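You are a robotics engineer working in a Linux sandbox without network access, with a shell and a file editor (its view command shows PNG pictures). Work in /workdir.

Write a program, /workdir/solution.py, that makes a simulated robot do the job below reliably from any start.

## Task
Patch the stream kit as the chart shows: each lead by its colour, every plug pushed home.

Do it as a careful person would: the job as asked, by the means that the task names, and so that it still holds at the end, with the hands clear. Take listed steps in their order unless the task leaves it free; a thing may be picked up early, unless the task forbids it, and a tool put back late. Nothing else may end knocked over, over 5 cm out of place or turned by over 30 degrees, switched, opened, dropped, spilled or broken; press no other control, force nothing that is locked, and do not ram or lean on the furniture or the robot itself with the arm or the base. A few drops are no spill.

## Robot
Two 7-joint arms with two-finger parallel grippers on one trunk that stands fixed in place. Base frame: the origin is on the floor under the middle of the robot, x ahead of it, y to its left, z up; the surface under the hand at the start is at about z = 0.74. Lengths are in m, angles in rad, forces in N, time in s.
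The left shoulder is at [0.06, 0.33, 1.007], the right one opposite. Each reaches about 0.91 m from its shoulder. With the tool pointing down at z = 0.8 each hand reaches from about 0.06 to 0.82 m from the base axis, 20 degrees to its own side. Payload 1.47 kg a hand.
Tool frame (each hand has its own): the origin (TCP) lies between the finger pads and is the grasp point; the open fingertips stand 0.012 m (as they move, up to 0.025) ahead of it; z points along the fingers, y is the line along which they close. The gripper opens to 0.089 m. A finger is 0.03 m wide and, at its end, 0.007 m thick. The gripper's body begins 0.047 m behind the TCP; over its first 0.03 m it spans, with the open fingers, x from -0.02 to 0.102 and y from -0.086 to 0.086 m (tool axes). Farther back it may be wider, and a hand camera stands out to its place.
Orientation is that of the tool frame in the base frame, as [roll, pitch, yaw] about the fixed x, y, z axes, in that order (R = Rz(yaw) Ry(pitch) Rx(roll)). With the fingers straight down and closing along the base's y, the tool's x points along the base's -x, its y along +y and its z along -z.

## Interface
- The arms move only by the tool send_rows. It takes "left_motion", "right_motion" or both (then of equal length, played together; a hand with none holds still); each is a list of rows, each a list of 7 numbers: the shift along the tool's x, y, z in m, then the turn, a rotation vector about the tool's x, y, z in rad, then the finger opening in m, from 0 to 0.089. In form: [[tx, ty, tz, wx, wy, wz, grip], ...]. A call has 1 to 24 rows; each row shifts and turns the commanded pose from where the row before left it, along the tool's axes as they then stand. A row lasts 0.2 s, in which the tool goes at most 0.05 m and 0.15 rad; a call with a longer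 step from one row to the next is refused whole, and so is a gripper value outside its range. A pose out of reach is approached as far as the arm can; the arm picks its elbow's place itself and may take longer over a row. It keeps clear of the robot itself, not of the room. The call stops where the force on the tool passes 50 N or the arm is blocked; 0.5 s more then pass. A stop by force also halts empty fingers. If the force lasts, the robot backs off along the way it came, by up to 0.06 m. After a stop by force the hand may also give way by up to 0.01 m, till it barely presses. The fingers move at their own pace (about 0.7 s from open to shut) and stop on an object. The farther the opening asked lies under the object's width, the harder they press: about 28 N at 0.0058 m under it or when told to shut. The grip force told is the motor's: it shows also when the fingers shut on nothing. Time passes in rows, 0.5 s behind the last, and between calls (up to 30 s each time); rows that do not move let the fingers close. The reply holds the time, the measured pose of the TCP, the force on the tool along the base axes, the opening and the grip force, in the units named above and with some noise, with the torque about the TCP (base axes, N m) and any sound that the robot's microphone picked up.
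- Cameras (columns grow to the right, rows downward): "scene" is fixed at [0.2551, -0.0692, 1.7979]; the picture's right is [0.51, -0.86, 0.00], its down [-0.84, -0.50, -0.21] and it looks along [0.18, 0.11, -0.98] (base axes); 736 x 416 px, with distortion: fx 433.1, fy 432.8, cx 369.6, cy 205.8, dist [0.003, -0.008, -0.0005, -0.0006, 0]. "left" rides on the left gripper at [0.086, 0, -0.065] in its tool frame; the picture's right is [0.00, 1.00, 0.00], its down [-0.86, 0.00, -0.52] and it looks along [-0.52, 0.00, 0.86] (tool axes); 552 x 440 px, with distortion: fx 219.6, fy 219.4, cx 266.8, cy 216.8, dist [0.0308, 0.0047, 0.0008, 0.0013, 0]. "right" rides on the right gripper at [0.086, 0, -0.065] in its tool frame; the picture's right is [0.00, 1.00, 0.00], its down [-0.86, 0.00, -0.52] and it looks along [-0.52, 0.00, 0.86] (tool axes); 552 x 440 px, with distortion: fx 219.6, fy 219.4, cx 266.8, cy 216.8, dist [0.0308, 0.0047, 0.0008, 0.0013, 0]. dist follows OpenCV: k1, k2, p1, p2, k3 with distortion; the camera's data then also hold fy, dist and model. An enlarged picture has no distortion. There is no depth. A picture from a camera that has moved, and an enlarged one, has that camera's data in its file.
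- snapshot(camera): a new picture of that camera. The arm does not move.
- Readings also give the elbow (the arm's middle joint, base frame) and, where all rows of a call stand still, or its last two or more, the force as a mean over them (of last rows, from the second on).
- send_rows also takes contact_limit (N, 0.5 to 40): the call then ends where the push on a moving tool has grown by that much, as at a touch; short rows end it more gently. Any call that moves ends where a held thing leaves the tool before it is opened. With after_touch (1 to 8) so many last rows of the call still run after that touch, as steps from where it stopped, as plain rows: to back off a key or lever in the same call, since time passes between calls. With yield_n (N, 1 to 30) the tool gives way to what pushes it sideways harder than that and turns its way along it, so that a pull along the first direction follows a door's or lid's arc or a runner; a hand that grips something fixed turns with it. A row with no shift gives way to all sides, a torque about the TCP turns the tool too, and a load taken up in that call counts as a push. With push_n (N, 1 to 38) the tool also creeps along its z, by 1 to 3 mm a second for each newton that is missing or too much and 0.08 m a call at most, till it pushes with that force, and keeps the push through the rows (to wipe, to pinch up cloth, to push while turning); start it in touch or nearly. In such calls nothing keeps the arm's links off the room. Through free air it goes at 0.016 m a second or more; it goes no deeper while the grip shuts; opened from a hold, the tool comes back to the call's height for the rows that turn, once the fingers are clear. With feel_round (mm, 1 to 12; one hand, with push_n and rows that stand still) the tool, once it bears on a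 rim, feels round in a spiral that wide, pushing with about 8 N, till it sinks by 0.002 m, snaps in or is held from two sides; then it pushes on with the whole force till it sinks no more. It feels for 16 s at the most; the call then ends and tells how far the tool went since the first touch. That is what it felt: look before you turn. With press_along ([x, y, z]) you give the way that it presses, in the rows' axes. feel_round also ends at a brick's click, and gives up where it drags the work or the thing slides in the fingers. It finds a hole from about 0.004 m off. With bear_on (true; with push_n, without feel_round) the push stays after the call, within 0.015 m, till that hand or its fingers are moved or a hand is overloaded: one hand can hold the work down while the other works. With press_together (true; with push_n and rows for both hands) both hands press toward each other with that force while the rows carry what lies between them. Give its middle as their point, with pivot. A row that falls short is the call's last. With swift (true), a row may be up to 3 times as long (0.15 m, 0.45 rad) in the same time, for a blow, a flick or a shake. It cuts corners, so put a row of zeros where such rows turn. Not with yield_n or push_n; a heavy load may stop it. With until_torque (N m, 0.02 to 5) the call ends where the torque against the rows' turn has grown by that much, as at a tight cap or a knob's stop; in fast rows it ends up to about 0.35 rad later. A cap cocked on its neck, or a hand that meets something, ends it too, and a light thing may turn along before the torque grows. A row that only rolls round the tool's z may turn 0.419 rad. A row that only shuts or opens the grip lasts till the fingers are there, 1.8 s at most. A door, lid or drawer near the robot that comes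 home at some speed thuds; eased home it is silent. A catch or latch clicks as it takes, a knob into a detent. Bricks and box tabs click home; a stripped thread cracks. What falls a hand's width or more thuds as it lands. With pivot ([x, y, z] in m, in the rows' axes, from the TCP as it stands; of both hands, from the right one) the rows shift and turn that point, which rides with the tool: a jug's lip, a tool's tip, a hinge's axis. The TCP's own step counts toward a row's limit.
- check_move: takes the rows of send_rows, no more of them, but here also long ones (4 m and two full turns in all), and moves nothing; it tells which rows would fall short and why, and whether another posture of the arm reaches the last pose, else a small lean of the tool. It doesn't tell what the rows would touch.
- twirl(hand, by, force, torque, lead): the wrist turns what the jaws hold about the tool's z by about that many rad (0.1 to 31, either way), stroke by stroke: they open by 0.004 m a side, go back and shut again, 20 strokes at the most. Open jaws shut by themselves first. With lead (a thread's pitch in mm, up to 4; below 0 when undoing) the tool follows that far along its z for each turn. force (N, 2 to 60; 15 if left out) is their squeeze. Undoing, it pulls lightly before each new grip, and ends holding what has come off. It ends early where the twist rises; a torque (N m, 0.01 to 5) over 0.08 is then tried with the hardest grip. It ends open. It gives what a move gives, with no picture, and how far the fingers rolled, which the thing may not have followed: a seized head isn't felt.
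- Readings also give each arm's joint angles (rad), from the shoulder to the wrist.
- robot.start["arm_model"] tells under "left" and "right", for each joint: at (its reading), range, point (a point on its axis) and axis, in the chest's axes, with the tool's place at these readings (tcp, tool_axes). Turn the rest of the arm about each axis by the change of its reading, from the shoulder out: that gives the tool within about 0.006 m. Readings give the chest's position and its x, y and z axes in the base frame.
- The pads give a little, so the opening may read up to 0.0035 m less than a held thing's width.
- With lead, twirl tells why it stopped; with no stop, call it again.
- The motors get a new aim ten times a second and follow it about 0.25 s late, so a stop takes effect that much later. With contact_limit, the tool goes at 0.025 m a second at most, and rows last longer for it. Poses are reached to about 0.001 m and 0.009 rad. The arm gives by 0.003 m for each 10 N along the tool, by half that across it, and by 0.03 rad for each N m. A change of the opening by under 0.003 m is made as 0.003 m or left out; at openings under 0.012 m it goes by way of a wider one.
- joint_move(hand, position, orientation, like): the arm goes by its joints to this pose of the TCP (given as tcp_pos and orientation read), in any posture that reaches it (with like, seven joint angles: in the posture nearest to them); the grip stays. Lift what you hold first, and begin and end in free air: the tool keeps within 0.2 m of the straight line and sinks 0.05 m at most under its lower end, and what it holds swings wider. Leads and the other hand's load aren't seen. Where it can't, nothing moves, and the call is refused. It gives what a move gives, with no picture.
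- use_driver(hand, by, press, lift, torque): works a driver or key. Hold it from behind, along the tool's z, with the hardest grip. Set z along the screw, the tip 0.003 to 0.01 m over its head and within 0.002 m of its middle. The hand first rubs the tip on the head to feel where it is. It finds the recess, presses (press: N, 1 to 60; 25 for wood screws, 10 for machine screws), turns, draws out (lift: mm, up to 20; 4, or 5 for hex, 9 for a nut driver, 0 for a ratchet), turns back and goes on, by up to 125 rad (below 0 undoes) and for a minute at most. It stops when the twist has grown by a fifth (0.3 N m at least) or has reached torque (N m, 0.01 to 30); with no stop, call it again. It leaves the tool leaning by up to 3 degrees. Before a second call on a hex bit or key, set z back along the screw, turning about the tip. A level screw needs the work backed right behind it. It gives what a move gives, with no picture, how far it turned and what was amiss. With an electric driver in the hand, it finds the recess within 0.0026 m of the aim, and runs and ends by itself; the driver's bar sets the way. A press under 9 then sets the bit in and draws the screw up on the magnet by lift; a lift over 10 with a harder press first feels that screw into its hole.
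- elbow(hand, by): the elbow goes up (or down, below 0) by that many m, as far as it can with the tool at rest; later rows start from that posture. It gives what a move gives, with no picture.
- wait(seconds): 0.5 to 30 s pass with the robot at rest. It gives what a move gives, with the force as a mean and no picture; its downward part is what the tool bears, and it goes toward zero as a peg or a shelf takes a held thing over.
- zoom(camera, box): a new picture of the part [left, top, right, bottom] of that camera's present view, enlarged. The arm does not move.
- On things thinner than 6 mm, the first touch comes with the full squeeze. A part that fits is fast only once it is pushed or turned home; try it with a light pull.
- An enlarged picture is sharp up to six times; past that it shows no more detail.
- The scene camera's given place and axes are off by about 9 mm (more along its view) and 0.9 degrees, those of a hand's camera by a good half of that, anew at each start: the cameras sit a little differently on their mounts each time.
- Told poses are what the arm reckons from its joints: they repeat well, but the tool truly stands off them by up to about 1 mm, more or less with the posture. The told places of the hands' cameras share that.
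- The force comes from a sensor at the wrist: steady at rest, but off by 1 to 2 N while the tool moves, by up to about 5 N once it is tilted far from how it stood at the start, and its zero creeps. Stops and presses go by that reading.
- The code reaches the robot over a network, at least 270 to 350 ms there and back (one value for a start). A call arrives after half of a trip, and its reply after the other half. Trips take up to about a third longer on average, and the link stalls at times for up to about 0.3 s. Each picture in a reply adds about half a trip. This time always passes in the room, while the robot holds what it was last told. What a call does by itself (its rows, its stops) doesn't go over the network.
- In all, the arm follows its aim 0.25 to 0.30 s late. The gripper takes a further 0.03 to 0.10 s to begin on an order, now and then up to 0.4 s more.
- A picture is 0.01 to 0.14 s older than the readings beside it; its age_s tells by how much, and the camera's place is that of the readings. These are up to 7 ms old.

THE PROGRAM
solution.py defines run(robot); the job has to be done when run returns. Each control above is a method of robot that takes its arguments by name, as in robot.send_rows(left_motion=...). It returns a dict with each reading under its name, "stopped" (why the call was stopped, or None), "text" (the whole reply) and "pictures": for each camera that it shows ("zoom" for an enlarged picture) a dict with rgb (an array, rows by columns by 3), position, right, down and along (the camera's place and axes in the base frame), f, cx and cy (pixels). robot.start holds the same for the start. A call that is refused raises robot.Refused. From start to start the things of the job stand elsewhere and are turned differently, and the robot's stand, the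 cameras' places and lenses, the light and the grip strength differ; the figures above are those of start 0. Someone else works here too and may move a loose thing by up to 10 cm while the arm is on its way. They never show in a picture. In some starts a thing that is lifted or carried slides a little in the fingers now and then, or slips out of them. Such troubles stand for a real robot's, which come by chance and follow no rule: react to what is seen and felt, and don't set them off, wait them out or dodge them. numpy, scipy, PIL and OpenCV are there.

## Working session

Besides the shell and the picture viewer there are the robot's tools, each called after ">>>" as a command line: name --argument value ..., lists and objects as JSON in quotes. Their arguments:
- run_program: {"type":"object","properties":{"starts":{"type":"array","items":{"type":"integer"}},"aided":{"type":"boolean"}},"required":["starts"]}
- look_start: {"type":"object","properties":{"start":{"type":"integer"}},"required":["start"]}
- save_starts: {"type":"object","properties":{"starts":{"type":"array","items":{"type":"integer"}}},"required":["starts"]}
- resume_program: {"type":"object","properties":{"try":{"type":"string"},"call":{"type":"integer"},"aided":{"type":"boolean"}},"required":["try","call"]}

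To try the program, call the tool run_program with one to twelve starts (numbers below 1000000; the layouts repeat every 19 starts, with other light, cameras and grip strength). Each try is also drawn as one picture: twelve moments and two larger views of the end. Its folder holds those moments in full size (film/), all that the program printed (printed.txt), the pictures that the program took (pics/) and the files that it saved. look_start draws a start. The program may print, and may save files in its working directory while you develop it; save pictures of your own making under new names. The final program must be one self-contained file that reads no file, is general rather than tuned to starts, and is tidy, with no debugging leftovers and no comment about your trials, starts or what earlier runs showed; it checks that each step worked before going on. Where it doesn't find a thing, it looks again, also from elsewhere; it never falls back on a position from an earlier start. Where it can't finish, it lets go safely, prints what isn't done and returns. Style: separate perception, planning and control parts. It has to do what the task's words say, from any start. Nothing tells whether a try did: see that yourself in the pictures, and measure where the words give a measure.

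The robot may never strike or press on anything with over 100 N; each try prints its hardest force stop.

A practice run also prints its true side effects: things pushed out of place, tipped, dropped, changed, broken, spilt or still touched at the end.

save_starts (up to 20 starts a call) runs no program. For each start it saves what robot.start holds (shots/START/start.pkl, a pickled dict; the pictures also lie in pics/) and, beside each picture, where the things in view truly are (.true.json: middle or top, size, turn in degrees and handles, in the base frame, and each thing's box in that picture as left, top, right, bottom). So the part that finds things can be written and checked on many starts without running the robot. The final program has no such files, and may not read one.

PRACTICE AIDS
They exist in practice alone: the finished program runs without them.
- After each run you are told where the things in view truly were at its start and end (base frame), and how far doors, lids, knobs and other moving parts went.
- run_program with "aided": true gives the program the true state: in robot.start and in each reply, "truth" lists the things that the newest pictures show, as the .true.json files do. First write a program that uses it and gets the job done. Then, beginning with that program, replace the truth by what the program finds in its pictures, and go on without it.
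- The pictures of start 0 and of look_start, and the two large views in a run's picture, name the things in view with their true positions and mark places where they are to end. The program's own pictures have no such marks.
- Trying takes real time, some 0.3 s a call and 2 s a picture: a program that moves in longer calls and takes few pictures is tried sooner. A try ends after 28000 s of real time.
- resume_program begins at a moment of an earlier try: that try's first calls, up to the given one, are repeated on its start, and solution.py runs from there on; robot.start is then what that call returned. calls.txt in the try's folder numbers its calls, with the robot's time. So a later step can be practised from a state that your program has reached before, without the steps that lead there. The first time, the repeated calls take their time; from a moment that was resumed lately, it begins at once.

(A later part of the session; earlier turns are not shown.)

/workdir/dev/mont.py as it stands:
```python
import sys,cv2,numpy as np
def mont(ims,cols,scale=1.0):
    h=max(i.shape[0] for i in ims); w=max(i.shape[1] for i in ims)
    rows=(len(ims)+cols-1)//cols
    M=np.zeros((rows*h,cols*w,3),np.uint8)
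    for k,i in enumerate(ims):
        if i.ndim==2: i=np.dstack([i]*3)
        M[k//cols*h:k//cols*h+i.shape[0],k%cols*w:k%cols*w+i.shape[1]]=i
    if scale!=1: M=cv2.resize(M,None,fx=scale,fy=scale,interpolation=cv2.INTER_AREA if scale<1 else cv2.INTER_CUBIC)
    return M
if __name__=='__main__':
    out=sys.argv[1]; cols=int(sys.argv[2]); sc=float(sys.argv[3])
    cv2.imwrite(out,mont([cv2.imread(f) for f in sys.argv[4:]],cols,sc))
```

View /workdir/v/a.png

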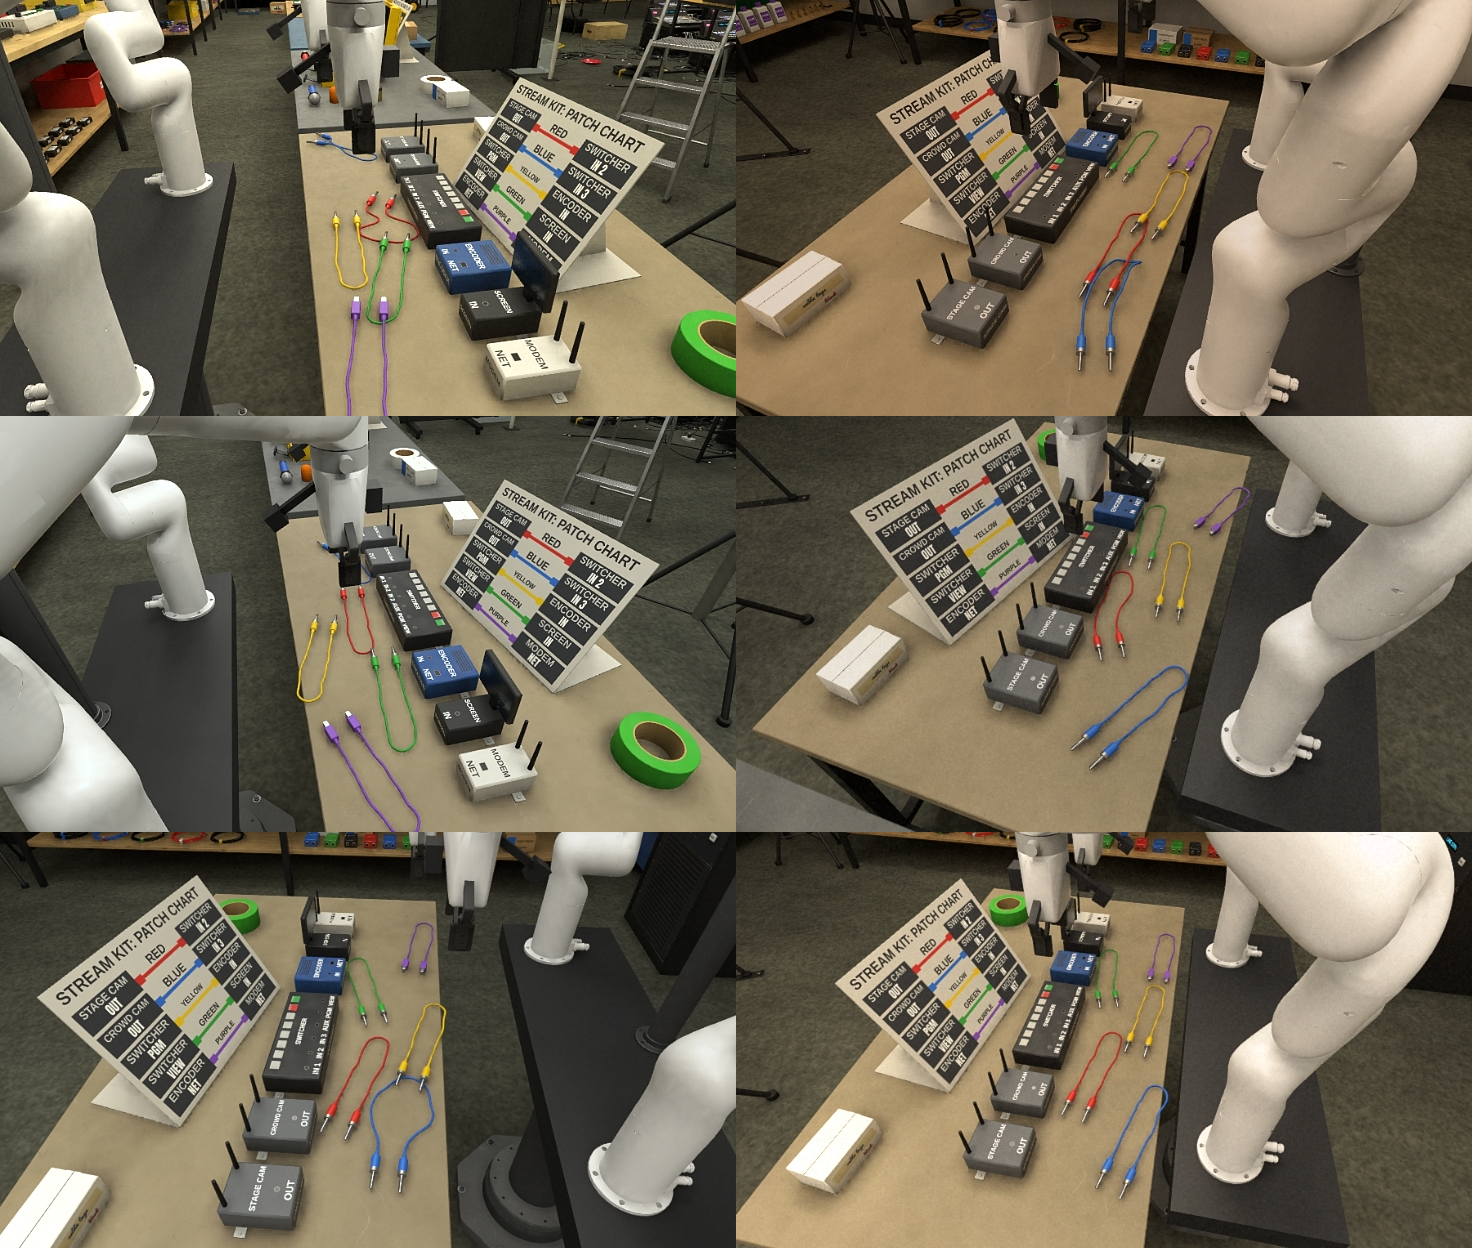

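View /workdir/v/b.png

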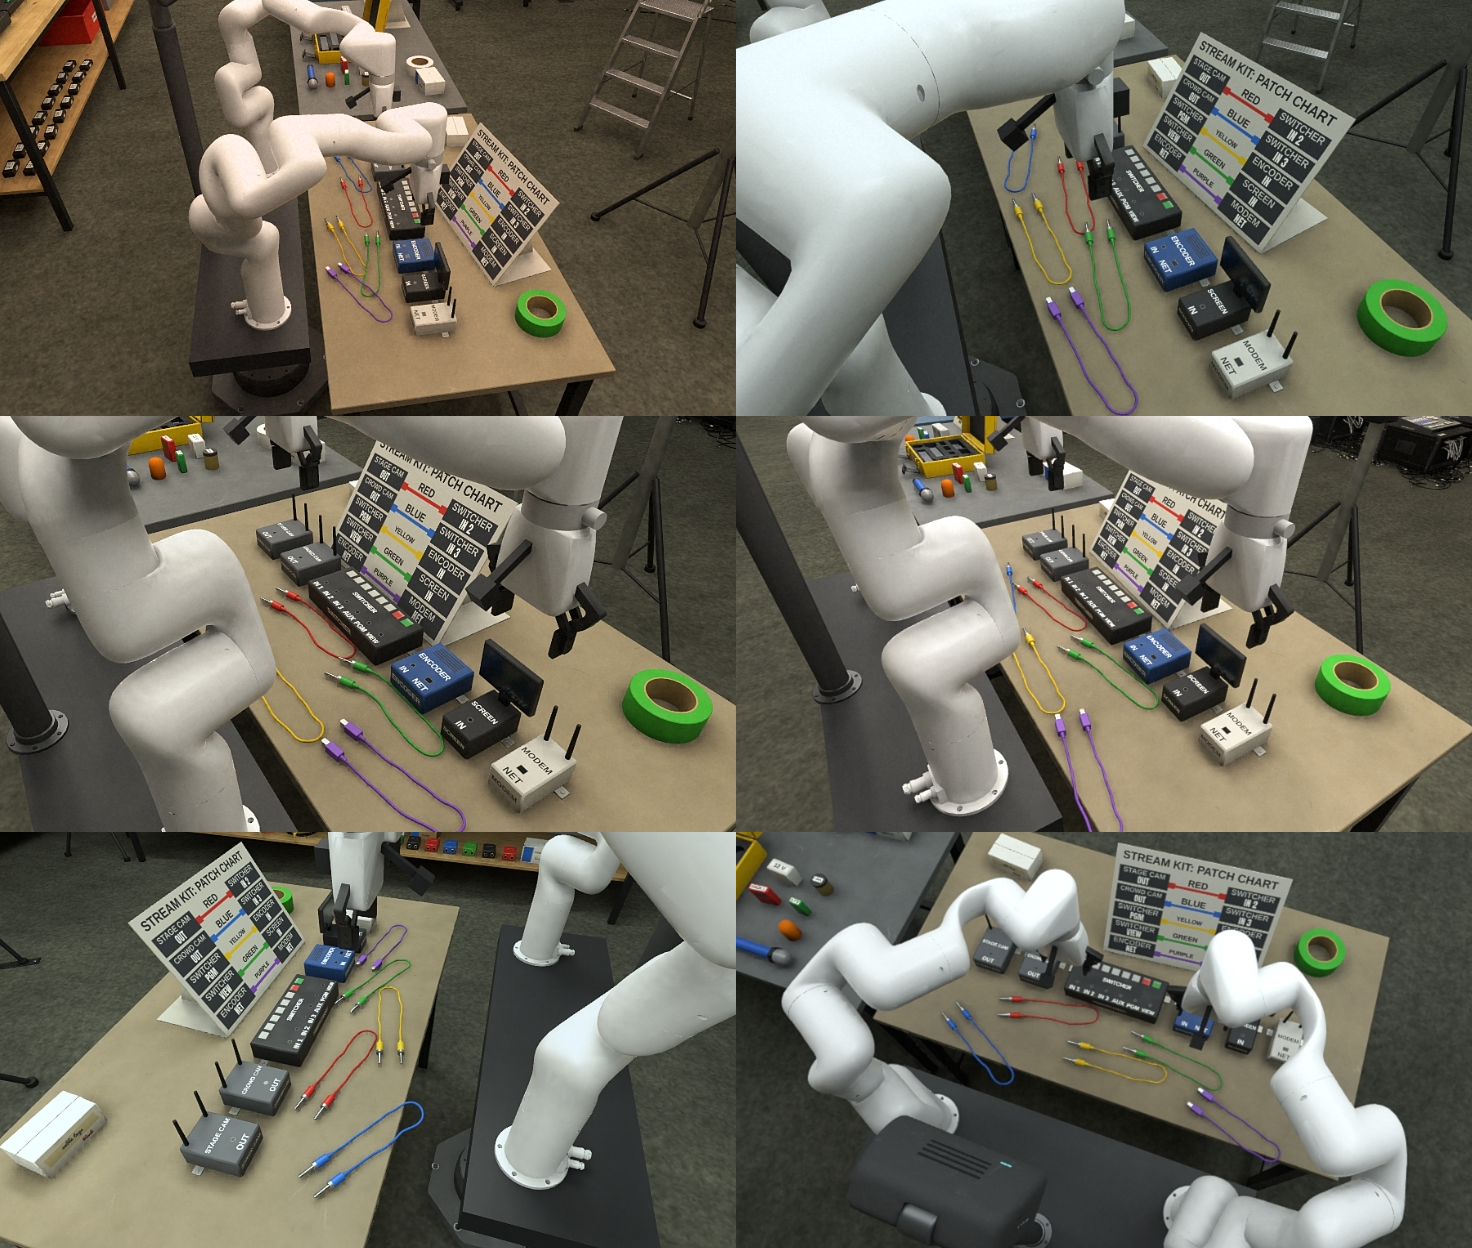

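View /workdir/v/c.png

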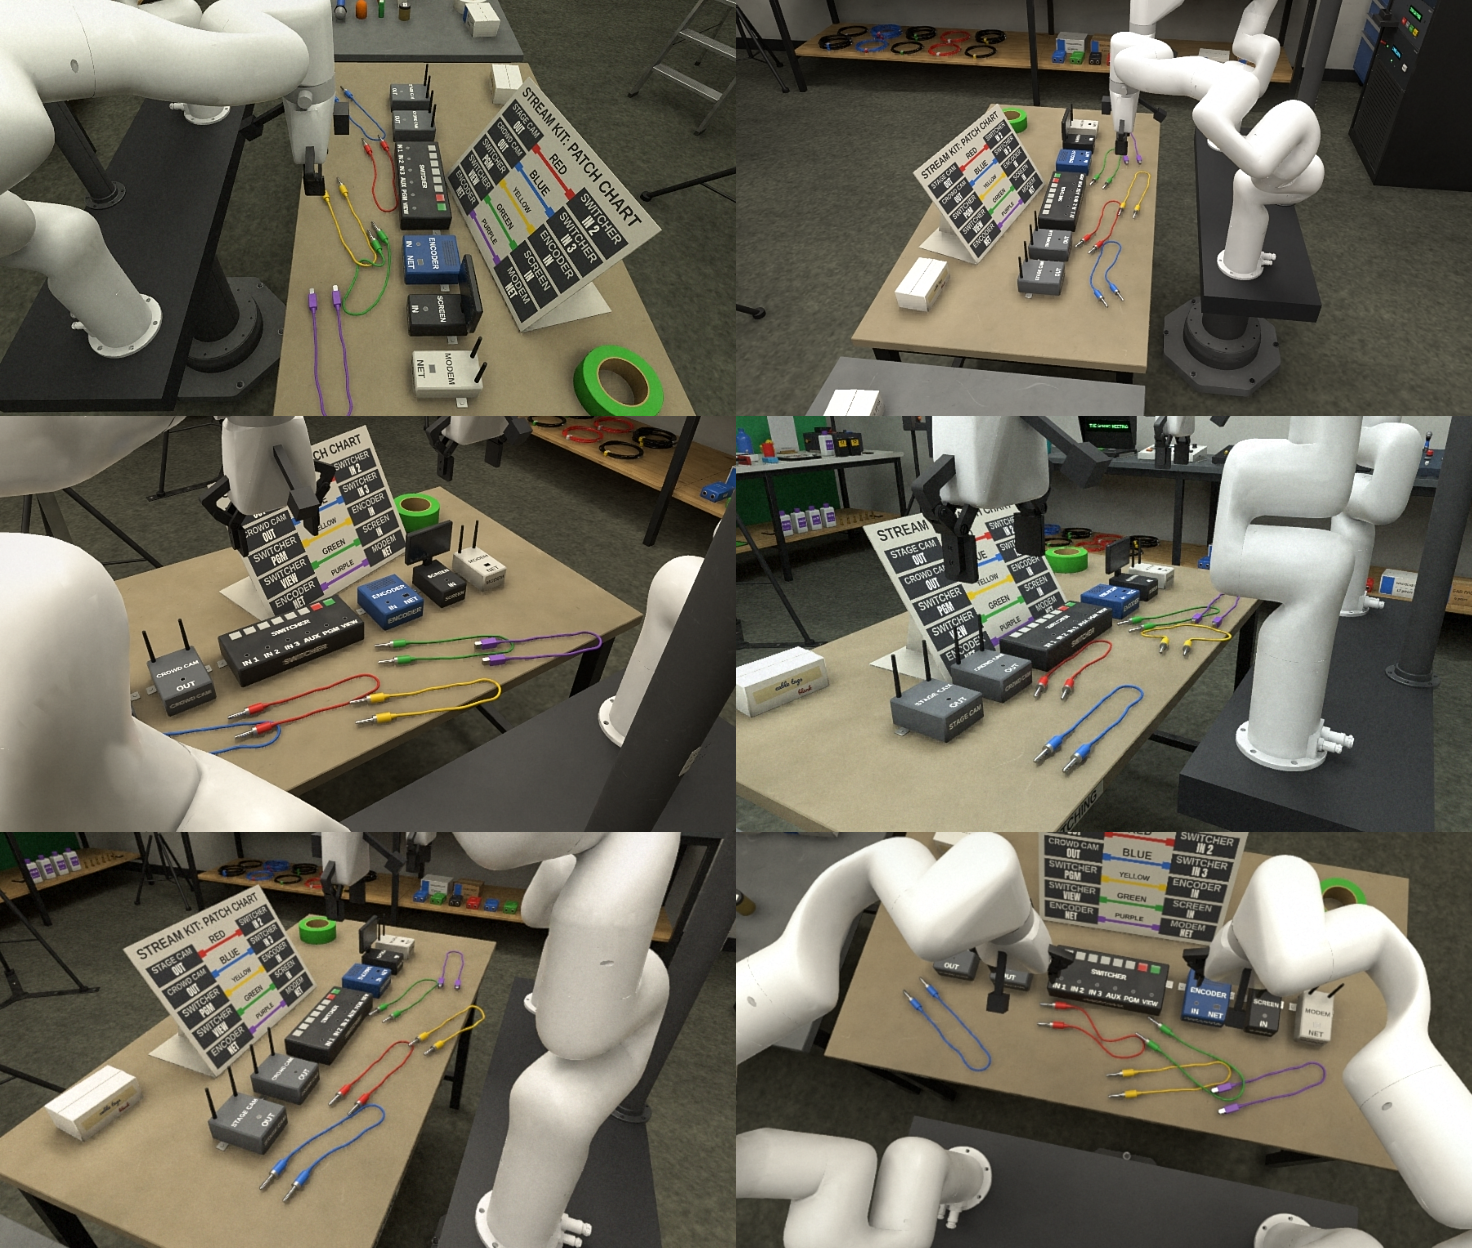

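```bash
cd /workdir; python3 dev/mont.py v/a.png 4 0.8 shots/{1,2,3,4,5,6}/pics/000_{right,left}.png
python3 - <<'E'
import json,pickle,numpy as np
for s in range(19):
    st=pickle.load(open(f'shots/{s}/start.pkl','rb'))
    print(s,st['left_tcp_pos'],st['right_tcp_pos'],st['chest position'],st['left_orientation'],st['pictures']['scene']['position'],[ (c,p['rgb'].shape,p['f']) for c,p in st['pictures'].items()])
    T={}
    for c in ['scene','left','right']:
        for t in json.load(open(f'shots/{s}/pics/000_{c}.true.json'))['things']:
            T[(t['name'],tuple(t['centre']))]=t
    print('   ',[(k[0][:3],k[1],t.get('yaw'),t.get('tilt')) for k,t in sorted(T.items()) if 'lead' not in k[0]])
E
```

```text
0 [0.4292, 0.1741, 1.0564] [0.436, -0.2981, 1.0373] [0.0, 0.0001, 1.0071] [3.14, 0.0, 3.14] [ 0.2551 -0.0692  1.7979] [('scene', (416, 736, 3), 433.1), ('right', (440, 552, 3), 219.6), ('left', (440, 552, 3), 219.6)]
    [('blu', (0.369, 0.271, 0.748), -57.0, 88), ('blu', (0.41, 0.288, 0.748), -62.0, 87), ('gre', (0.461, -0.13, 0.748), 162.0, 89), ('gre', (0.503, -0.152, 0.747), 3.0, 90), ('pur', (0.336, -0.197, 0.747), -6.0, 90), ('pur', (0.359, -0.191, 0.752), -100.0, 88), ('red', (0.478, 0.304, 0.747), -26.0, 90), ('red', (0.519, 0.283, 0.747), -24.0, 90), ('yel', (0.362, -0.045, 0.747), 180.0, 90), ('yel', (0.407, -0.048, 0.747), 177.0, 90)]
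1 [0.4117, 0.2112, 1.0404] [0.4344, -0.1601, 1.036] [-0.0, 0.0001, 1.0071] [-3.141, 0.0, -3.142] [ 0.3496 -0.807   1.2715] [('scene', (416, 736, 3), 473.9), ('right', (440, 552, 3), 219.6), ('left', (440, 552, 3), 219.6)]
    [('blu', (0.404, 0.546, 0.747), 74.0, 90), ('blu', (0.427, 0.6, 0.747), 41.0, 90), ('gre', (0.502, -0.019, 0.748), 4.0, 90), ('gre', (0.546, -0.033, 0.747), 111.0, 90), ('pur', (0.416, -0.211, 0.747), -84.0, 90), ('pur', (0.462, -0.22, 0.748), -98.0, 90), ('red', (0.509, 0.165, 0.747), -22.0, 90), ('red', (0.55, 0.143, 0.747), -14.0, 90), ('yel', (0.413, 0.083, 0.747), 150.0, 90), ('yel', (0.459, 0.08, 0.747), 0.0, 90)]
2 [0.4345, 0.1585, 1.0373] [0.385, -0.2572, 1.0706] [0.0, 0.0001, 1.007] [3.141, -0.002, 3.14] [0.0955 0.74   1.3837] [('scene', (416, 736, 3), 459.4), ('right', (440, 552, 3), 219.6), ('left', (440, 552, 3), 219.6)]
    [('blu', (0.241, 0.343, 0.747), 23.0, 90), ('blu', (0.284, 0.359, 0.747), -163.0, 90), ('gre', (0.367, -0.134, 0.747), 16.0, 90), ('gre', (0.413, -0.137, 0.747), 50.0, 90), ('pat', (0.663, -0.008, 0.873), -93.0, 0), ('pur', (0.235, -0.219, 0.747), -81.0, 90), ('pur', (0.281, -0.223, 0.747), -106.0, 90), ('red', (0.281, 0.227, 0.748), -71.0, 87), ('red', (0.328, 0.225, 0.747), 69.0, 90), ('yel', (0.244, 0.039, 0.747), 11.0, 90), ('yel', (0.29, 0.031, 0.748), -21.0, 90)]
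3 [0.4523, 0.2911, 1.0261] [0.388, -0.055, 1.0546] [0.0002, -0.0001, 1.0069] [3.141, 0.0, -3.141] [ 0.2899 -0.6177  1.4063] [('scene', (416, 736, 3), 443.2), ('right', (440, 552, 3), 219.6), ('left', (440, 552, 3), 219.6)]
    [('blu', (0.433, 0.536, 0.747), 43.0, 90), ('blu', (0.473, 0.557, 0.747), 34.0, 90), ('gre', (0.461, 0.032, 0.747), 53.0, 90), ('gre', (0.507, 0.027, 0.747), 158.0, 90), ('pur', (0.339, -0.137, 0.747), -68.0, 90), ('pur', (0.383, -0.123, 0.747), -80.0, 90), ('red', (0.443, 0.292, 0.747), 49.0, 90), ('red', (0.489, 0.287, 0.747), 18.0, 90), ('yel', (0.354, 0.181, 0.747), -1.0, 90), ('yel', (0.398, 0.166, 0.747), 87.0, 90)]
4 [0.4347, 0.1584, 1.0123] [0.4315, -0.3155, 1.0244] [-0.0001, 0.0, 1.0071] [-3.141, 0.0, 3.141] [0.1803 0.7598 1.4748] [('scene', (416, 736, 3), 462.4), ('right', (440, 552, 3), 219.6), ('left', (440, 552, 3), 219.6)]
    [('blu', (0.298, 0.443, 0.747), -1.0, 90), ('blu', (0.339, 0.422, 0.747), -16.0, 90), ('gre', (0.359, -0.06, 0.747), 61.0, 90), ('gre', (0.405, -0.056, 0.747), 152.0, 90), ('pat', (0.71, 0.096, 0.873), -104.0, 0), ('pur', (0.236, -0.227, 0.747), -35.0, 90), ('pur', (0.28, -0.241, 0.747), -31.0, 90), ('red', (0.347, 0.208, 0.747), 49.0, 90), ('red', (0.387, 0.231, 0.747), 39.0, 90), ('yel', (0.257, 0.077, 0.747), 25.0, 90), ('yel', (0.303, 0.082, 0.747), 168.0, 90)]
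5 [0.3658, 0.1385, 1.0796] [0.4212, -0.1918, 1.0291] [-0.0002, -0.0001, 1.007] [-3.141, -0.002, 3.142] [0.4293 0.7465 1.4353] [('scene', (416, 736, 3), 458.5), ('right', (440, 552, 3), 219.6), ('left', (440, 552, 3), 219.6)]
    [('blu', (0.426, 0.352, 0.747), 26.0, 90), ('blu', (0.472, 0.349, 0.747), 2.0, 90), ('gre', (0.48, -0.042, 0.747), 36.0, 90), ('gre', (0.524, -0.029, 0.747), 70.0, 90), ('pur', (0.39, -0.224, 0.747), -93.0, 90), ('pur', (0.436, -0.231, 0.747), -105.0, 90), ('red', (0.517, 0.263, 0.747), 65.0, 90), ('red', (0.561, 0.251, 0.747), 8.0, 90), ('yel', (0.389, 0.145, 0.747), -3.0, 90), ('yel', (0.434, 0.134, 0.747), 160.0, 90)]
6 [0.4356, 0.1561, 1.0707] [0.4497, -0.2018, 1.0056] [-0.0, -0.0, 1.0071] [3.141, 0.0, -3.142] [0.224  0.7554 1.4763] [('scene', (416, 736, 3), 416.9), ('right', (440, 552, 3), 219.6), ('left', (440, 552, 3), 219.6)]
    [('blu', (0.244, 0.429, 0.747), -7.0, 90), ('blu', (0.289, 0.418, 0.747), 1.0, 90), ('gre', (0.352, -0.065, 0.747), 26.0, 90), ('gre', (0.396, -0.052, 0.747), -177.0, 90), ('pat', (0.721, 0.083, 0.873), -96.0, 0), ('pur', (0.227, -0.182, 0.747), -87.0, 90), ('pur', (0.273, -0.184, 0.747), -98.0, 90), ('red', (0.347, 0.289, 0.747), 21.0, 90), ('red', (0.392, 0.281, 0.747), 61.0, 90), ('yel', (0.249, 0.091, 0.747), 120.0, 90), ('yel', (0.294, 0.086, 0.747), 154.0, 90)]
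7 [0.4417, 0.1381, 1.0093] [0.4735, -0.2995, 1.0285] [-0.0002, -0.0001, 1.007] [3.141, 0.0, -3.14] [ 0.1789 -1.329   1.918 ] [('scene', (416, 736, 3), 561.4), ('right', (440, 552, 3), 219.6), ('left', (440, 552, 3), 219.6)]
    [('blu', (0.315, 0.358, 0.747), 62.0, 90), ('blu', (0.36, 0.371, 0.747), 32.0, 90), ('gre', (0.363, -0.088, 0.747), 177.0, 90), ('gre', (0.397, -0.096, 0.747), 77.0, 90), ('pat', (0.739, -0.11, 0.873), -79.0, 0), ('pur', (0.243, -0.222, 0.747), 122.0, 90), ('pur', (0.281, -0.21, 0.748), -55.0, 87), ('red', (0.322, 0.196, 0.747), 83.0, 90), ('red', (0.383, 0.199, 0.748), -36.0, 88), ('yel', (0.255, -0.014, 0.747), -166.0, 90), ('yel', (0.291, -0.008, 0.747), 41.0, 90)]
8 [0.4486, 0.1148, 1.0325] [0.4071, -0.2201, 1.0593] [-0.0001, 0.0, 1.0069] [-3.142, 0.002, -3.141] [ 0.2489 -0.7128  1.4814] [('scene', (416, 736, 3), 481.4), ('right', (440, 552, 3), 219.6), ('left', (440, 552, 3), 219.6)]
    [('blu', (0.404, 0.365, 0.747), 5.0, 90), ('blu', (0.447, 0.349, 0.747), -11.0, 90), ('gre', (0.452, -0.056, 0.747), 25.0, 90), ('gre', (0.497, -0.065, 0.747), 74.0, 90), ('pat', (0.811, -0.015, 0.873), -81.0, 0), ('pur', (0.33, -0.207, 0.747), -78.0, 90), ('pur', (0.376, -0.202, 0.747), -90.0, 90), ('red', (0.468, 0.185, 0.747), 28.0, 90), ('red', (0.513, 0.176, 0.747), 13.0, 90), ('yel', (0.333, 0.078, 0.747), 20.0, 90), ('yel', (0.38, 0.079, 0.747), 164.0, 90)]
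9 [0.3908, 0.0289, 1.056] [0.4707, -0.4351, 1.0088] [-0.0, -0.0002, 1.0069] [-3.142, 0.0, -3.141] [ 0.0057 -0.7778  1.4398] [('scene', (416, 736, 3), 561.4), ('right', (440, 552, 3), 219.6), ('left', (440, 552, 3), 219.6)]
    [('blu', (0.253, 0.229, 0.747), 16.0, 90), ('blu', (0.299, 0.227, 0.747), 14.0, 90), ('gre', (0.36, -0.159, 0.747), 42.0, 90), ('gre', (0.401, -0.138, 0.747), 166.0, 90), ('pat', (0.651, 0.029, 0.873), -90.0, 0), ('pur', (0.27, -0.287, 0.747), -67.0, 90), ('pur', (0.315, -0.269, 0.747), 98.0, 90), ('red', (0.356, 0.108, 0.747), 37.0, 90), ('red', (0.399, 0.124, 0.747), 32.0, 90), ('yel', (0.229, -0.019, 0.747), 104.0, 90), ('yel', (0.274, -0.017, 0.747), 166.0, 90)]
10 [0.3898, 0.0453, 1.0666] [0.4597, -0.4466, 0.9968] [0.0002, 0.0001, 1.0071] [-3.138, 0.0, -3.138] [ 0.0299 -0.8083  1.3862] [('scene', (416, 736, 3), 451.4), ('right', (440, 552, 3), 219.6), ('left', (440, 552, 3), 219.6)]
    [('blu', (0.307, 0.269, 0.747), 6.0, 90), ('blu', (0.351, 0.256, 0.747), -7.0, 90), ('gre', (0.34, -0.137, 0.747), 32.0, 90), ('gre', (0.382, -0.118, 0.747), -171.0, 90), ('pat', (0.681, 0.03, 0.873), -93.0, 0), ('pur', (0.234, -0.31, 0.747), -9.0, 90), ('pur', (0.278, -0.32, 0.747), -98.0, 90), ('red', (0.34, 0.15, 0.747), 23.0, 90), ('red', (0.385, 0.158, 0.747), 32.0, 90), ('yel', (0.237, -0.039, 0.747), 72.0, 90), ('yel', (0.283, -0.043, 0.747), 142.0, 90)]
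11 [0.4047, 0.2249, 1.0883] [0.446, -0.1262, 1.0483] [0.0001, 0.0002, 1.0069] [3.141, 0.0, 3.141] [0.2184 0.8048 1.4516] [('scene', (416, 736, 3), 440.1), ('right', (440, 552, 3), 219.6), ('left', (440, 552, 3), 219.6)]
    [('blu', (0.381, 0.479, 0.747), -34.0, 90), ('blu', (0.419, 0.453, 0.747), -34.0, 90), ('gre', (0.471, 0.024, 0.747), 154.0, 90), ('gre', (0.514, 0.006, 0.747), 47.0, 90), ('pat', (0.808, -0.006, 0.873), -93.0, 0), ('pur', (0.471, -0.146, 0.747), -89.0, 90), ('pur', (0.516, -0.155, 0.747), -110.0, 90), ('red', (0.447, 0.331, 0.747), 12.0, 90), ('red', (0.492, 0.32, 0.747), 38.0, 90), ('yel', (0.338, 0.15, 0.747), 167.0, 90), ('yel', (0.382, 0.161, 0.747), 156.0, 90)]
12 [0.4493, 0.1092, 1.0174] [0.413, -0.209, 1.0515] [-0.0001, -0.0001, 1.0071] [3.141, 0.0, 3.14] [-0.0678 -0.1726  2.1086] [('scene', (416, 736, 3), 561.4), ('right', (440, 552, 3), 219.6), ('left', (440, 552, 3), 219.6)]
    [('blu', (0.309, 0.403, 0.747), -30.0, 90), ('blu', (0.349, 0.38, 0.747), -30.0, 90), ('gre', (0.393, -0.083, 0.747), 160.0, 90), ('gre', (0.438, -0.089, 0.747), 115.0, 90), ('pat', (0.758, -0.105, 0.873), -85.0, 0), ('pur', (0.3, -0.272, 0.747), -102.0, 90), ('pur', (0.344, -0.286, 0.747), -108.0, 90), ('red', (0.378, 0.26, 0.747), 27.0, 90), ('red', (0.422, 0.274, 0.747), 30.0, 90), ('yel', (0.317, 0.054, 0.747), 149.0, 90), ('yel', (0.363, 0.057, 0.747), 152.0, 90)]
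13 [0.3737, 0.1172, 1.094] [0.4226, -0.1872, 1.0077] [-0.0, 0.0, 1.0069] [-3.142, 0.0, -3.141] [ 0.4917 -0.7267  1.5002] [('scene', (416, 736, 3), 443.6), ('right', (440, 552, 3), 219.6), ('left', (440, 552, 3), 219.6)]
    [('blu', (0.414, 0.394, 0.747), 53.0, 90), ('blu', (0.453, 0.417, 0.747), 40.0, 90), ('gre', (0.524, -0.143, 0.747), -159.0, 90), ('gre', (0.536, -0.117, 0.747), -157.0, 90), ('pur', (0.402, -0.286, 0.747), -71.0, 90), ('pur', (0.447, -0.28, 0.747), -91.0, 90), ('red', (0.511, 0.169, 0.747), 35.0, 90), ('red', (0.554, 0.184, 0.747), 33.0, 90), ('yel', (0.407, 0.007, 0.747), -160.0, 90), ('yel', (0.45, 0.022, 0.747), -160.0, 90)]
14 [0.4024, 0.2286, 1.0487] [0.3774, -0.1046, 1.0772] [-0.0001, -0.0, 1.007] [3.14, 0.0, -3.142] [0.3207 1.5175 1.7973] [('scene', (416, 736, 3), 561.4), ('right', (440, 552, 3), 219.6), ('left', (440, 552, 3), 219.6)]
    [('blu', (0.389, 0.481, 0.747), 65.0, 90), ('blu', (0.426, 0.508, 0.747), 41.0, 90), ('gre', (0.463, -0.009, 0.747), -10.0, 90), ('gre', (0.507, -0.024, 0.747), 142.0, 90), ('pur', (0.367, -0.17, 0.747), -69.0, 90), ('pur', (0.412, -0.161, 0.747), -72.0, 90), ('red', (0.462, 0.313, 0.747), 118.0, 90), ('red', (0.502, 0.289, 0.747), -19.0, 90), ('yel', (0.36, 0.132, 0.747), 142.0, 90), ('yel', (0.405, 0.124, 0.747), 76.0, 90)]
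15 [0.3655, 0.1407, 1.0972] [0.4116, -0.2112, 1.0924] [-0.0001, 0.0002, 1.0071] [3.14, 0.0, 3.142] [-0.2365  0.3632  1.4785] [('scene', (416, 736, 3), 561.4), ('right', (440, 552, 3), 219.6), ('left', (440, 552, 3), 219.6)]
    [('blu', (0.421, 0.405, 0.747), 4.0, 90), ('blu', (0.464, 0.388, 0.747), -10.0, 90), ('gre', (0.394, -0.073, 0.747), 31.0, 90), ('gre', (0.437, -0.091, 0.747), 97.0, 90), ('pat', (0.746, -0.095, 0.873), -75.0, 0), ('pur', (0.299, -0.231, 0.747), -98.0, 90), ('pur', (0.342, -0.248, 0.748), -111.0, 88), ('red', (0.375, 0.214, 0.747), 68.0, 90), ('red', (0.421, 0.209, 0.747), 17.0, 90), ('yel', (0.294, 0.035, 0.747), -17.0, 90), ('yel', (0.337, 0.02, 0.747), -17.0, 90)]
16 [0.2758, 0.6677, 1.0728] [0.3902, -0.0318, 1.0911] [-0.0001, 0.0001, 1.007] [3.141, 0.0, -3.141] [-0.0473  1.035   1.1982] [('scene', (416, 736, 3), 561.4), ('right', (440, 552, 3), 219.6), ('left', (440, 552, 3), 219.6)]
    [('blu', (0.296, 0.505, 0.747), 26.0, 90), ('blu', (0.342, 0.505, 0.747), 10.0, 90), ('gre', (0.415, 0.033, 0.747), 146.0, 90), ('gre', (0.455, 0.01, 0.747), 133.0, 90), ('pur', (0.285, -0.077, 0.747), -38.0, 90), ('pur', (0.331, -0.076, 0.748), -89.0, 89), ('red', (0.412, 0.344, 0.747), 36.0, 90), ('red', (0.456, 0.359, 0.747), 31.0, 90), ('yel', (0.294, 0.087, 0.747), 133.0, 90), ('yel', (0.339, 0.098, 0.747), 165.0, 90)]
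17 [0.462, 0.0264, 1.0746] [0.4351, -0.3408, 1.0639] [0.0001, 0.0, 1.007] [-3.141, 0.0, 3.141] [0.1282 0.7585 1.3671] [('scene', (416, 736, 3), 448.0), ('right', (440, 552, 3), 219.6), ('left', (440, 552, 3), 219.6)]
    [('blu', (0.398, 0.391, 0.747), 8.0, 90), ('blu', (0.444, 0.385, 0.747), -1.0, 90), ('gre', (0.419, -0.126, 0.747), -16.0, 90), ('gre', (0.462, -0.144, 0.747), 141.0, 90), ('pat', (0.771, 0.005, 0.873), -93.0, 0), ('pur', (0.304, -0.344, 0.747), -72.0, 90), ('pur', (0.349, -0.338, 0.747), -78.0, 90), ('red', (0.377, 0.186, 0.747), 96.0, 90), ('red', (0.422, 0.176, 0.747), 29.0, 90), ('yel', (0.288, -0.04, 0.747), -24.0, 90), ('yel', (0.33, -0.059, 0.747), -24.0, 90)]
18 [0.4032, 0.2281, 1.073] [0.4523, -0.0986, 1.0518] [0.0001, -0.0001, 1.007] [3.141, 0.002, -3.14] [0.0963 0.0331 1.8233] [('scene', (416, 736, 3), 504.6), ('right', (440, 552, 3), 219.6), ('left', (440, 552, 3), 219.6)]
    [('blu', (0.409, 0.543, 0.747), -10.0, 90), ('blu', (0.447, 0.516, 0.747), -26.0, 90), ('gre', (0.417, 0.007, 0.747), 116.0, 90), ('gre', (0.458, -0.013, 0.747), -21.0, 90), ('pat', (0.766, 0.104, 0.873), -89.0, 0), ('pur', (0.307, -0.187, 0.747), -53.0, 90), ('pur', (0.348, -0.166, 0.747), 123.0, 90), ('red', (0.415, 0.221, 0.747), 36.0, 90), ('red', (0.461, 0.227, 0.747), 152.0, 90), ('yel', (0.293, 0.036, 0.747), 84.0, 90), ('yel', (0.337, 0.05, 0.747), 176.0, 90)]
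```

View /workdir/v/a.png

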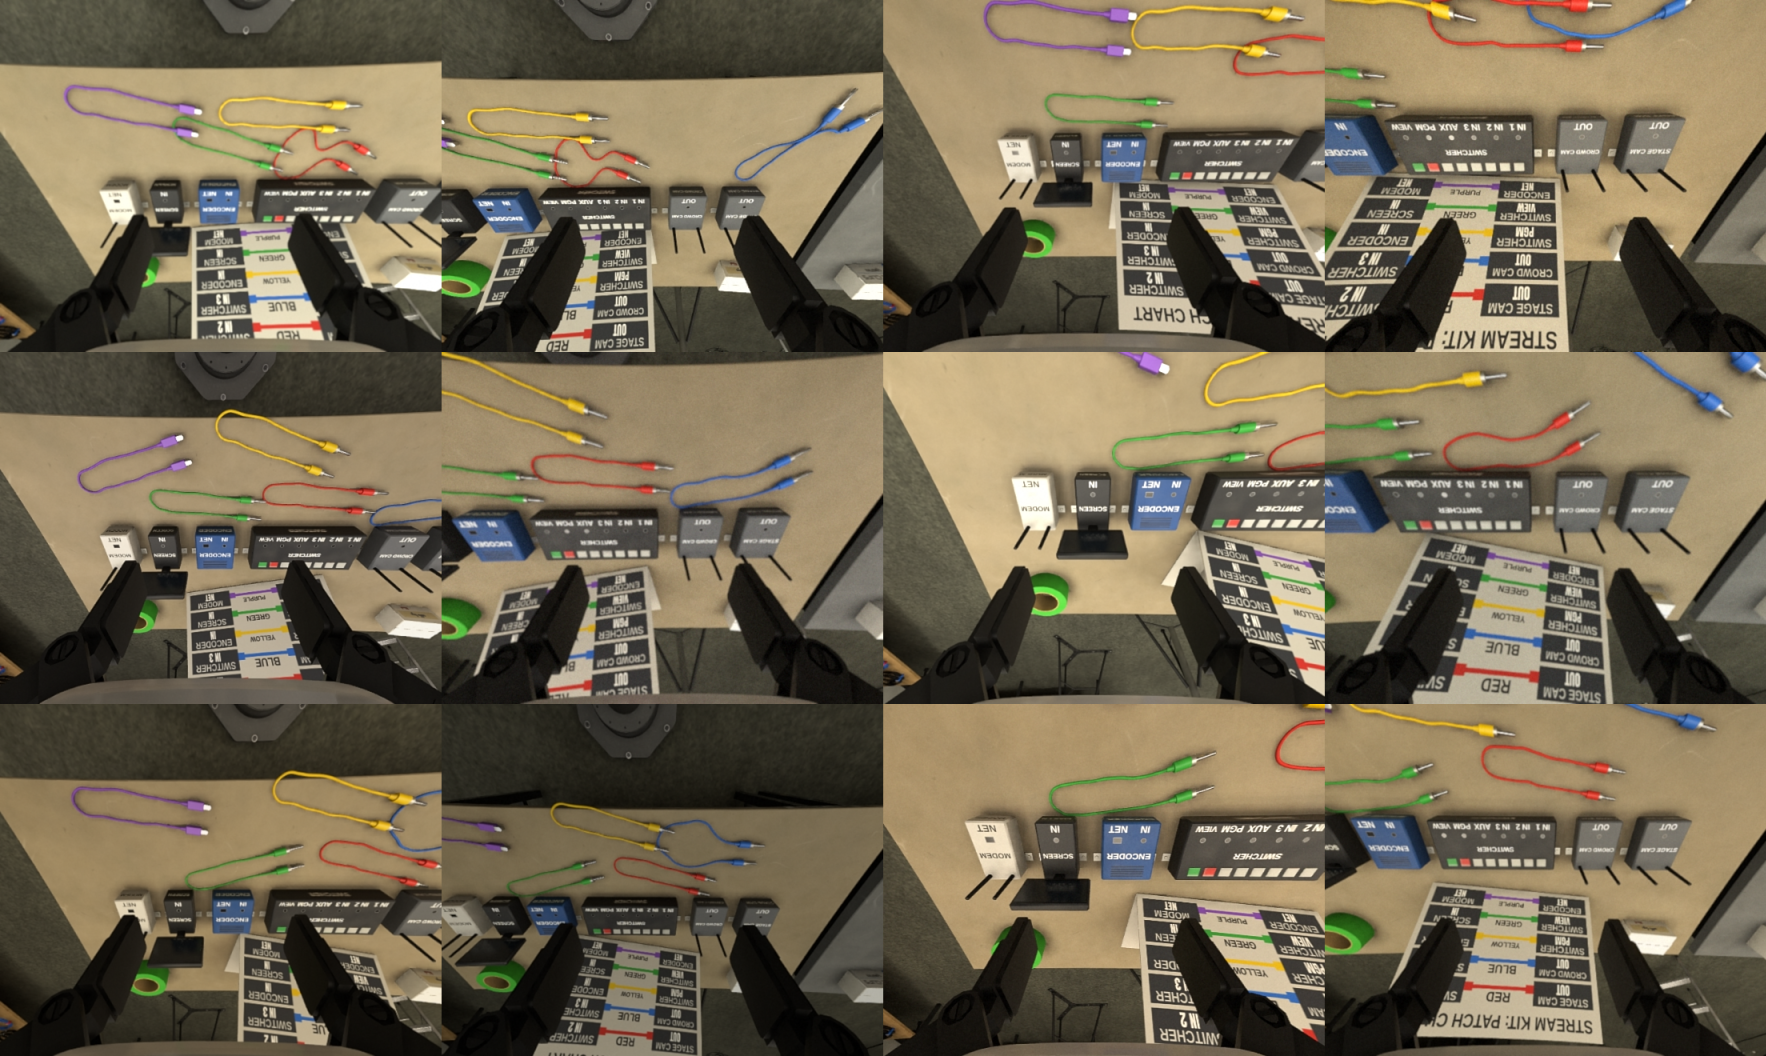

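```bash
cd /workdir; cat > dev/base.py <<'E'
import numpy as np, cv2, time, pickle, os
from scipy.spatial.transform import Rotation as Rot
def unit(v):
    v=np.asarray(v,float); return v/np.linalg.norm(v)
class Bot:
    def __init__(s,robot):
        s.r=robot; s.last=robot.start; s.log=[]
    def note(s,rep,tag=''):
        for k,v in rep.items():
            if k!='pictures': s.last[k]=v
        s.log.append((tag,rep))
        return rep
    def pose(s,h):
        return np.array(s.last[h+'_tcp_pos']),Rot.from_euler('xyz',s.last[h+'_orientation']).as_matrix()
    def rows(s,p0,R0,p1,R1,g,step=0.04,turn=0.13):
        rv=Rot.from_matrix(R0.T@R1).as_rotvec()
        n=int(max(1,np.ceil(np.linalg.norm(p1-p0)/step),np.ceil(np.linalg.norm(rv)/turn)))
        out=[];R=R0
        for i in range(n):
            out.append([*map(float,R.T@(p1-p0)/n),*map(float,rv/n),float(g)])
            R=R@Rot.from_rotvec(rv/n).as_matrix()
        return out
    def go(s,h,p,R,g=0.089,step=0.04,tag='',**kw):
        p0,R0=s.pose(h)
        rows=s.rows(p0,R0,np.array(p,float),R,g,step)
        for i in range(0,len(rows),24):
            rep=s.note(s.r.send_rows(**{h+'_motion':rows[i:i+24]},**kw),tag)
            if rep['stopped']: print('stopped',rep['stopped']); break
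        p2,R2=s.pose(h)
        print(tag,h,'err',np.round((p2-p)*1000,1),np.round(Rot.from_matrix(R2@R.T).as_rotvec(),3),s.last[h+'_joint angles'],s.last[h+'_ft_force'],s.last[h+'_width'],s.last['t'])
        return rep
    def zoom(s,c,box,tag=''):
        return s.note(s.r.zoom(camera=c,box=[int(b) for b in box]),tag)
    def snap(s,c,tag=''):
        return s.note(s.r.snapshot(camera=c),tag)
    def save(s):
        pickle.dump(s.log,open('log.pkl','wb'))
def toolR(h,tilt):
    """h: horizontal direction of the camera side; tilt>0: hand leans to the camera side"""
    h=unit([h[0],h[1],0]); d=np.array([0,0,-1.])
    z=np.cos(tilt)*d-np.sin(tilt)*h; x=np.sin(tilt)*d+np.cos(tilt)*h
    return np.column_stack([x,np.cross(z,x),z])
def proj(pic,P):
    d=np.asarray(P)-pic['position']
    return np.array([pic['cx']+pic['f']*(d@pic['right'])/(d@pic['along']),pic['cy']+pic['f']*(d@pic['down'])/(d@pic['along'])])
def zoom_at(b,h,pic,P,w=92):
    u,v=proj(pic,P); hh=w*440/552
    return b.zoom(h,[u-w/2,v-hh/2,u+w/2,v+hh/2])
E
cat dev/base.py > solution.py; cat >> solution.py <<'E'
def run(robot):
    b=Bot(robot)
    print(os.getcwd(), [a for a in dir(robot) if not a.startswith('_')])
    R=toolR([-1,0],0)
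    t=time.time()
    rep=b.go('right',[0.44,-0.2,0.85],R,tag='a')
    print(rep['text'],list(rep['pictures']),time.time()-t)
    pic=b.snap('right')['pictures']['right']
    print(time.time()-t)
    z=zoom_at(b,'right',pic,[0.347,-0.194,0.747],120)
    print(z['text'],{k:(v.shape if k=='rgb' else v) for k,v in z['pictures']['zoom'].items()},time.time()-t)
    zoom_at(b,'right',pic,[0.461,-0.13,0.748],92)
    rep=b.go('right',[0.58,-0.21,0.89],R,tag='a')
    pic=b.snap('right')['pictures']['right']
    b.zoom('right',[180,80,372,233])
    b.zoom('right',[20,80,212,233])
    b.zoom('right',[360,80,552,233])
    b.zoom('scene',[330,0,560,150])
    print(time.time()-t)
    b.save()
E
```

```text
(no output)
```

>>> run_program --starts '[0]' --aided true

```text
start 0: the program ran to its end; ended at 7 s after 10 calls; force stops 0; side effects: none; picture: runs/002_start0/film.png
truly, at the start (base frame, m): red lead middle [0.439, 0.171, 0.745]; red plug middle [0.478, 0.304, 0.747], turned -26.0 degrees; red plug middle [0.519, 0.283, 0.747], turned -24.0 degrees; blue lead middle [0.459, 0.162, 0.744]; blue plug middle [0.369, 0.271, 0.748], turned -57.0 degrees; blue plug middle [0.41, 0.288, 0.748], turned -62.0 degrees; yellow lead middle [0.381, -0.182, 0.744]; yellow plug middle [0.362, -0.045, 0.747], turned 180.0 degrees; yellow plug middle [0.407, -0.048, 0.747], turned 177.0 degrees; green lead middle [0.412, -0.257, 0.744]; green plug middle [0.461, -0.13, 0.748], turned 162.0 degrees; green plug middle [0.503, -0.152, 0.747], turned 3.0 degrees; purple lead middle [0.371, -0.319, 0.745]; purple plug middle [0.336, -0.197, 0.747], turned -6.0 degrees; purple plug middle [0.359, -0.191, 0.752], turned -100.0 degrees
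truly, at the end (base frame, m): red lead middle [0.439, 0.171, 0.745]; red plug middle [0.478, 0.304, 0.747], turned -26.0 degrees; red plug middle [0.519, 0.283, 0.747], turned -24.0 degrees; blue lead middle [0.459, 0.162, 0.744]; blue plug middle [0.369, 0.271, 0.748], turned -57.0 degrees; blue plug middle [0.41, 0.288, 0.748], turned -62.0 degrees; yellow lead middle [0.381, -0.182, 0.744]; yellow plug middle [0.362, -0.045, 0.747], turned 180.0 degrees; yellow plug middle [0.407, -0.048, 0.747], turned 177.0 degrees; green lead middle [0.412, -0.257, 0.744]; green plug middle [0.461, -0.13, 0.748], turned 162.0 degrees; green plug middle [0.503, -0.152, 0.747], turned 3.0 degrees; purple lead middle [0.371, -0.319, 0.745]; purple plug middle [0.336, -0.197, 0.747], turned -6.0 degrees; purple plug middle [0.359, -0.191, 0.752], turned -100.0 degrees; patch chart middle [0.829, 0.091, 0.873], turned -84.0 degrees
/workdir/runs/002_start0 ['Refused', 'start']
a right err [ 0.  -0.6 -0.3] [-0.003  0.002 -0.002] [1.37, -0.079, -1.042, 2.456, -0.103, 0.73, -2.733] [-0.1, 0.3, 0.0] 0.0889 1.9
t: 1.9
left_tcp_pos: [0.4292, 0.174, 1.0564]
left_orientation: [3.14, 0.0, 3.14]
left_ft_force: [0.0, -0.1, 0.2]
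left_moment: [0.01, 0.0, 0.01]
left_width: 0.0889
left_finger_force: 0.0
left_joint angles: [0.688, -0.276, -0.25, 2.059, -0.07, 1.351, -2.681]
left_elbow: [0.044, 0.3601, 1.3031]
right_tcp_pos: [0.44, -0.2006, 0.8497]
right_orientation: [-3.139, -0.002, 3.14]
right_ft_force: [-0.1, 0.3, 0.0]
right_moment: [-0.08, -0.02, -0.01]
right_width: 0.0889
right_finger_force: 0.0
right_joint angles: [1.37, -0.079, -1.042, 2.456, -0.103, 0.73, -2.733]
right_elbow: [0.1049, -0.3357, 1.3012]
right joints allow a turn about the tool's z of: [5.76, -1.047]
chest position: [0.0, 0.0001, 1.0071]
chest axes: [[1.0, 0.0, 0.0], [0.0, 1.0, 0.0], [0.0, 0.0, 1.0]] [] 1.0716090202331543
1.8591454029083252
4.64 times; it has an f, cx and cy of its own {'position': array([ 0.3531, -0.2001,  0.9146]), 'right': array([-2.0e-04,  1.0e+00,  2.7e-03]), 'down': array([ 0.8552, -0.0013,  0.5184]), 'along': array([ 0.5184,  0.0024, -0.8552]), 'f': 1018.6, 'cx': 238.8, 'cy': 881.3, 'age_s': 0.126, 'rgb': (443, 552, 3)} 2.4661452770233154
a right err [0.1 1.5 0.5] [0.001 0.    0.002] [0.717, 0.333, -0.538, 1.895, 0.206, 0.969, -3.056] [0.3, 0.2, 0.1] 0.0889 5.0
7.592907190322876
```

```bash
cd /workdir; ls -R runs/002_start0; cat runs/002_start0/calls.txt;  python3 dev/mont.py v/a.png 3 1 runs/002_start0/pics/*_{right,zoom}.png
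```

```text
runs/002_start0:
calls.txt
film
film.png
log.pkl
pics
printed.txt
solution.py

runs/002_start0/film:
00_0s.png
01_0s.png
02_0s.png
03_5s.png
04_5s.png
05_5s.png
06_5s.png
07_5s.png
08_5s.png
09_7s.png
10_7s.png
11_7s.png

runs/002_start0/pics:
000_left.json
000_left.png
000_right.json
000_right.png
000_scene.json
000_scene.png
002_right.json
002_right.png
003_zoom.json
003_zoom.png
004_zoom.json
004_zoom.png
006_right.json
006_right.png
008_zoom.json
008_zoom.png
009_zoom.json
009_zoom.png
010_zoom.json
010_zoom.png
011_zoom.json
011_zoom.png
1 1.9 s send_rows
2 2.2 s snapshot
3 2.7 s zoom
4 3.1 s zoom
5 5.0 s send_rows
6 5.2 s snapshot
7 5.7 s zoom
8 6.2 s zoom
9 6.6 s zoom
10 7.1 s zoom
```

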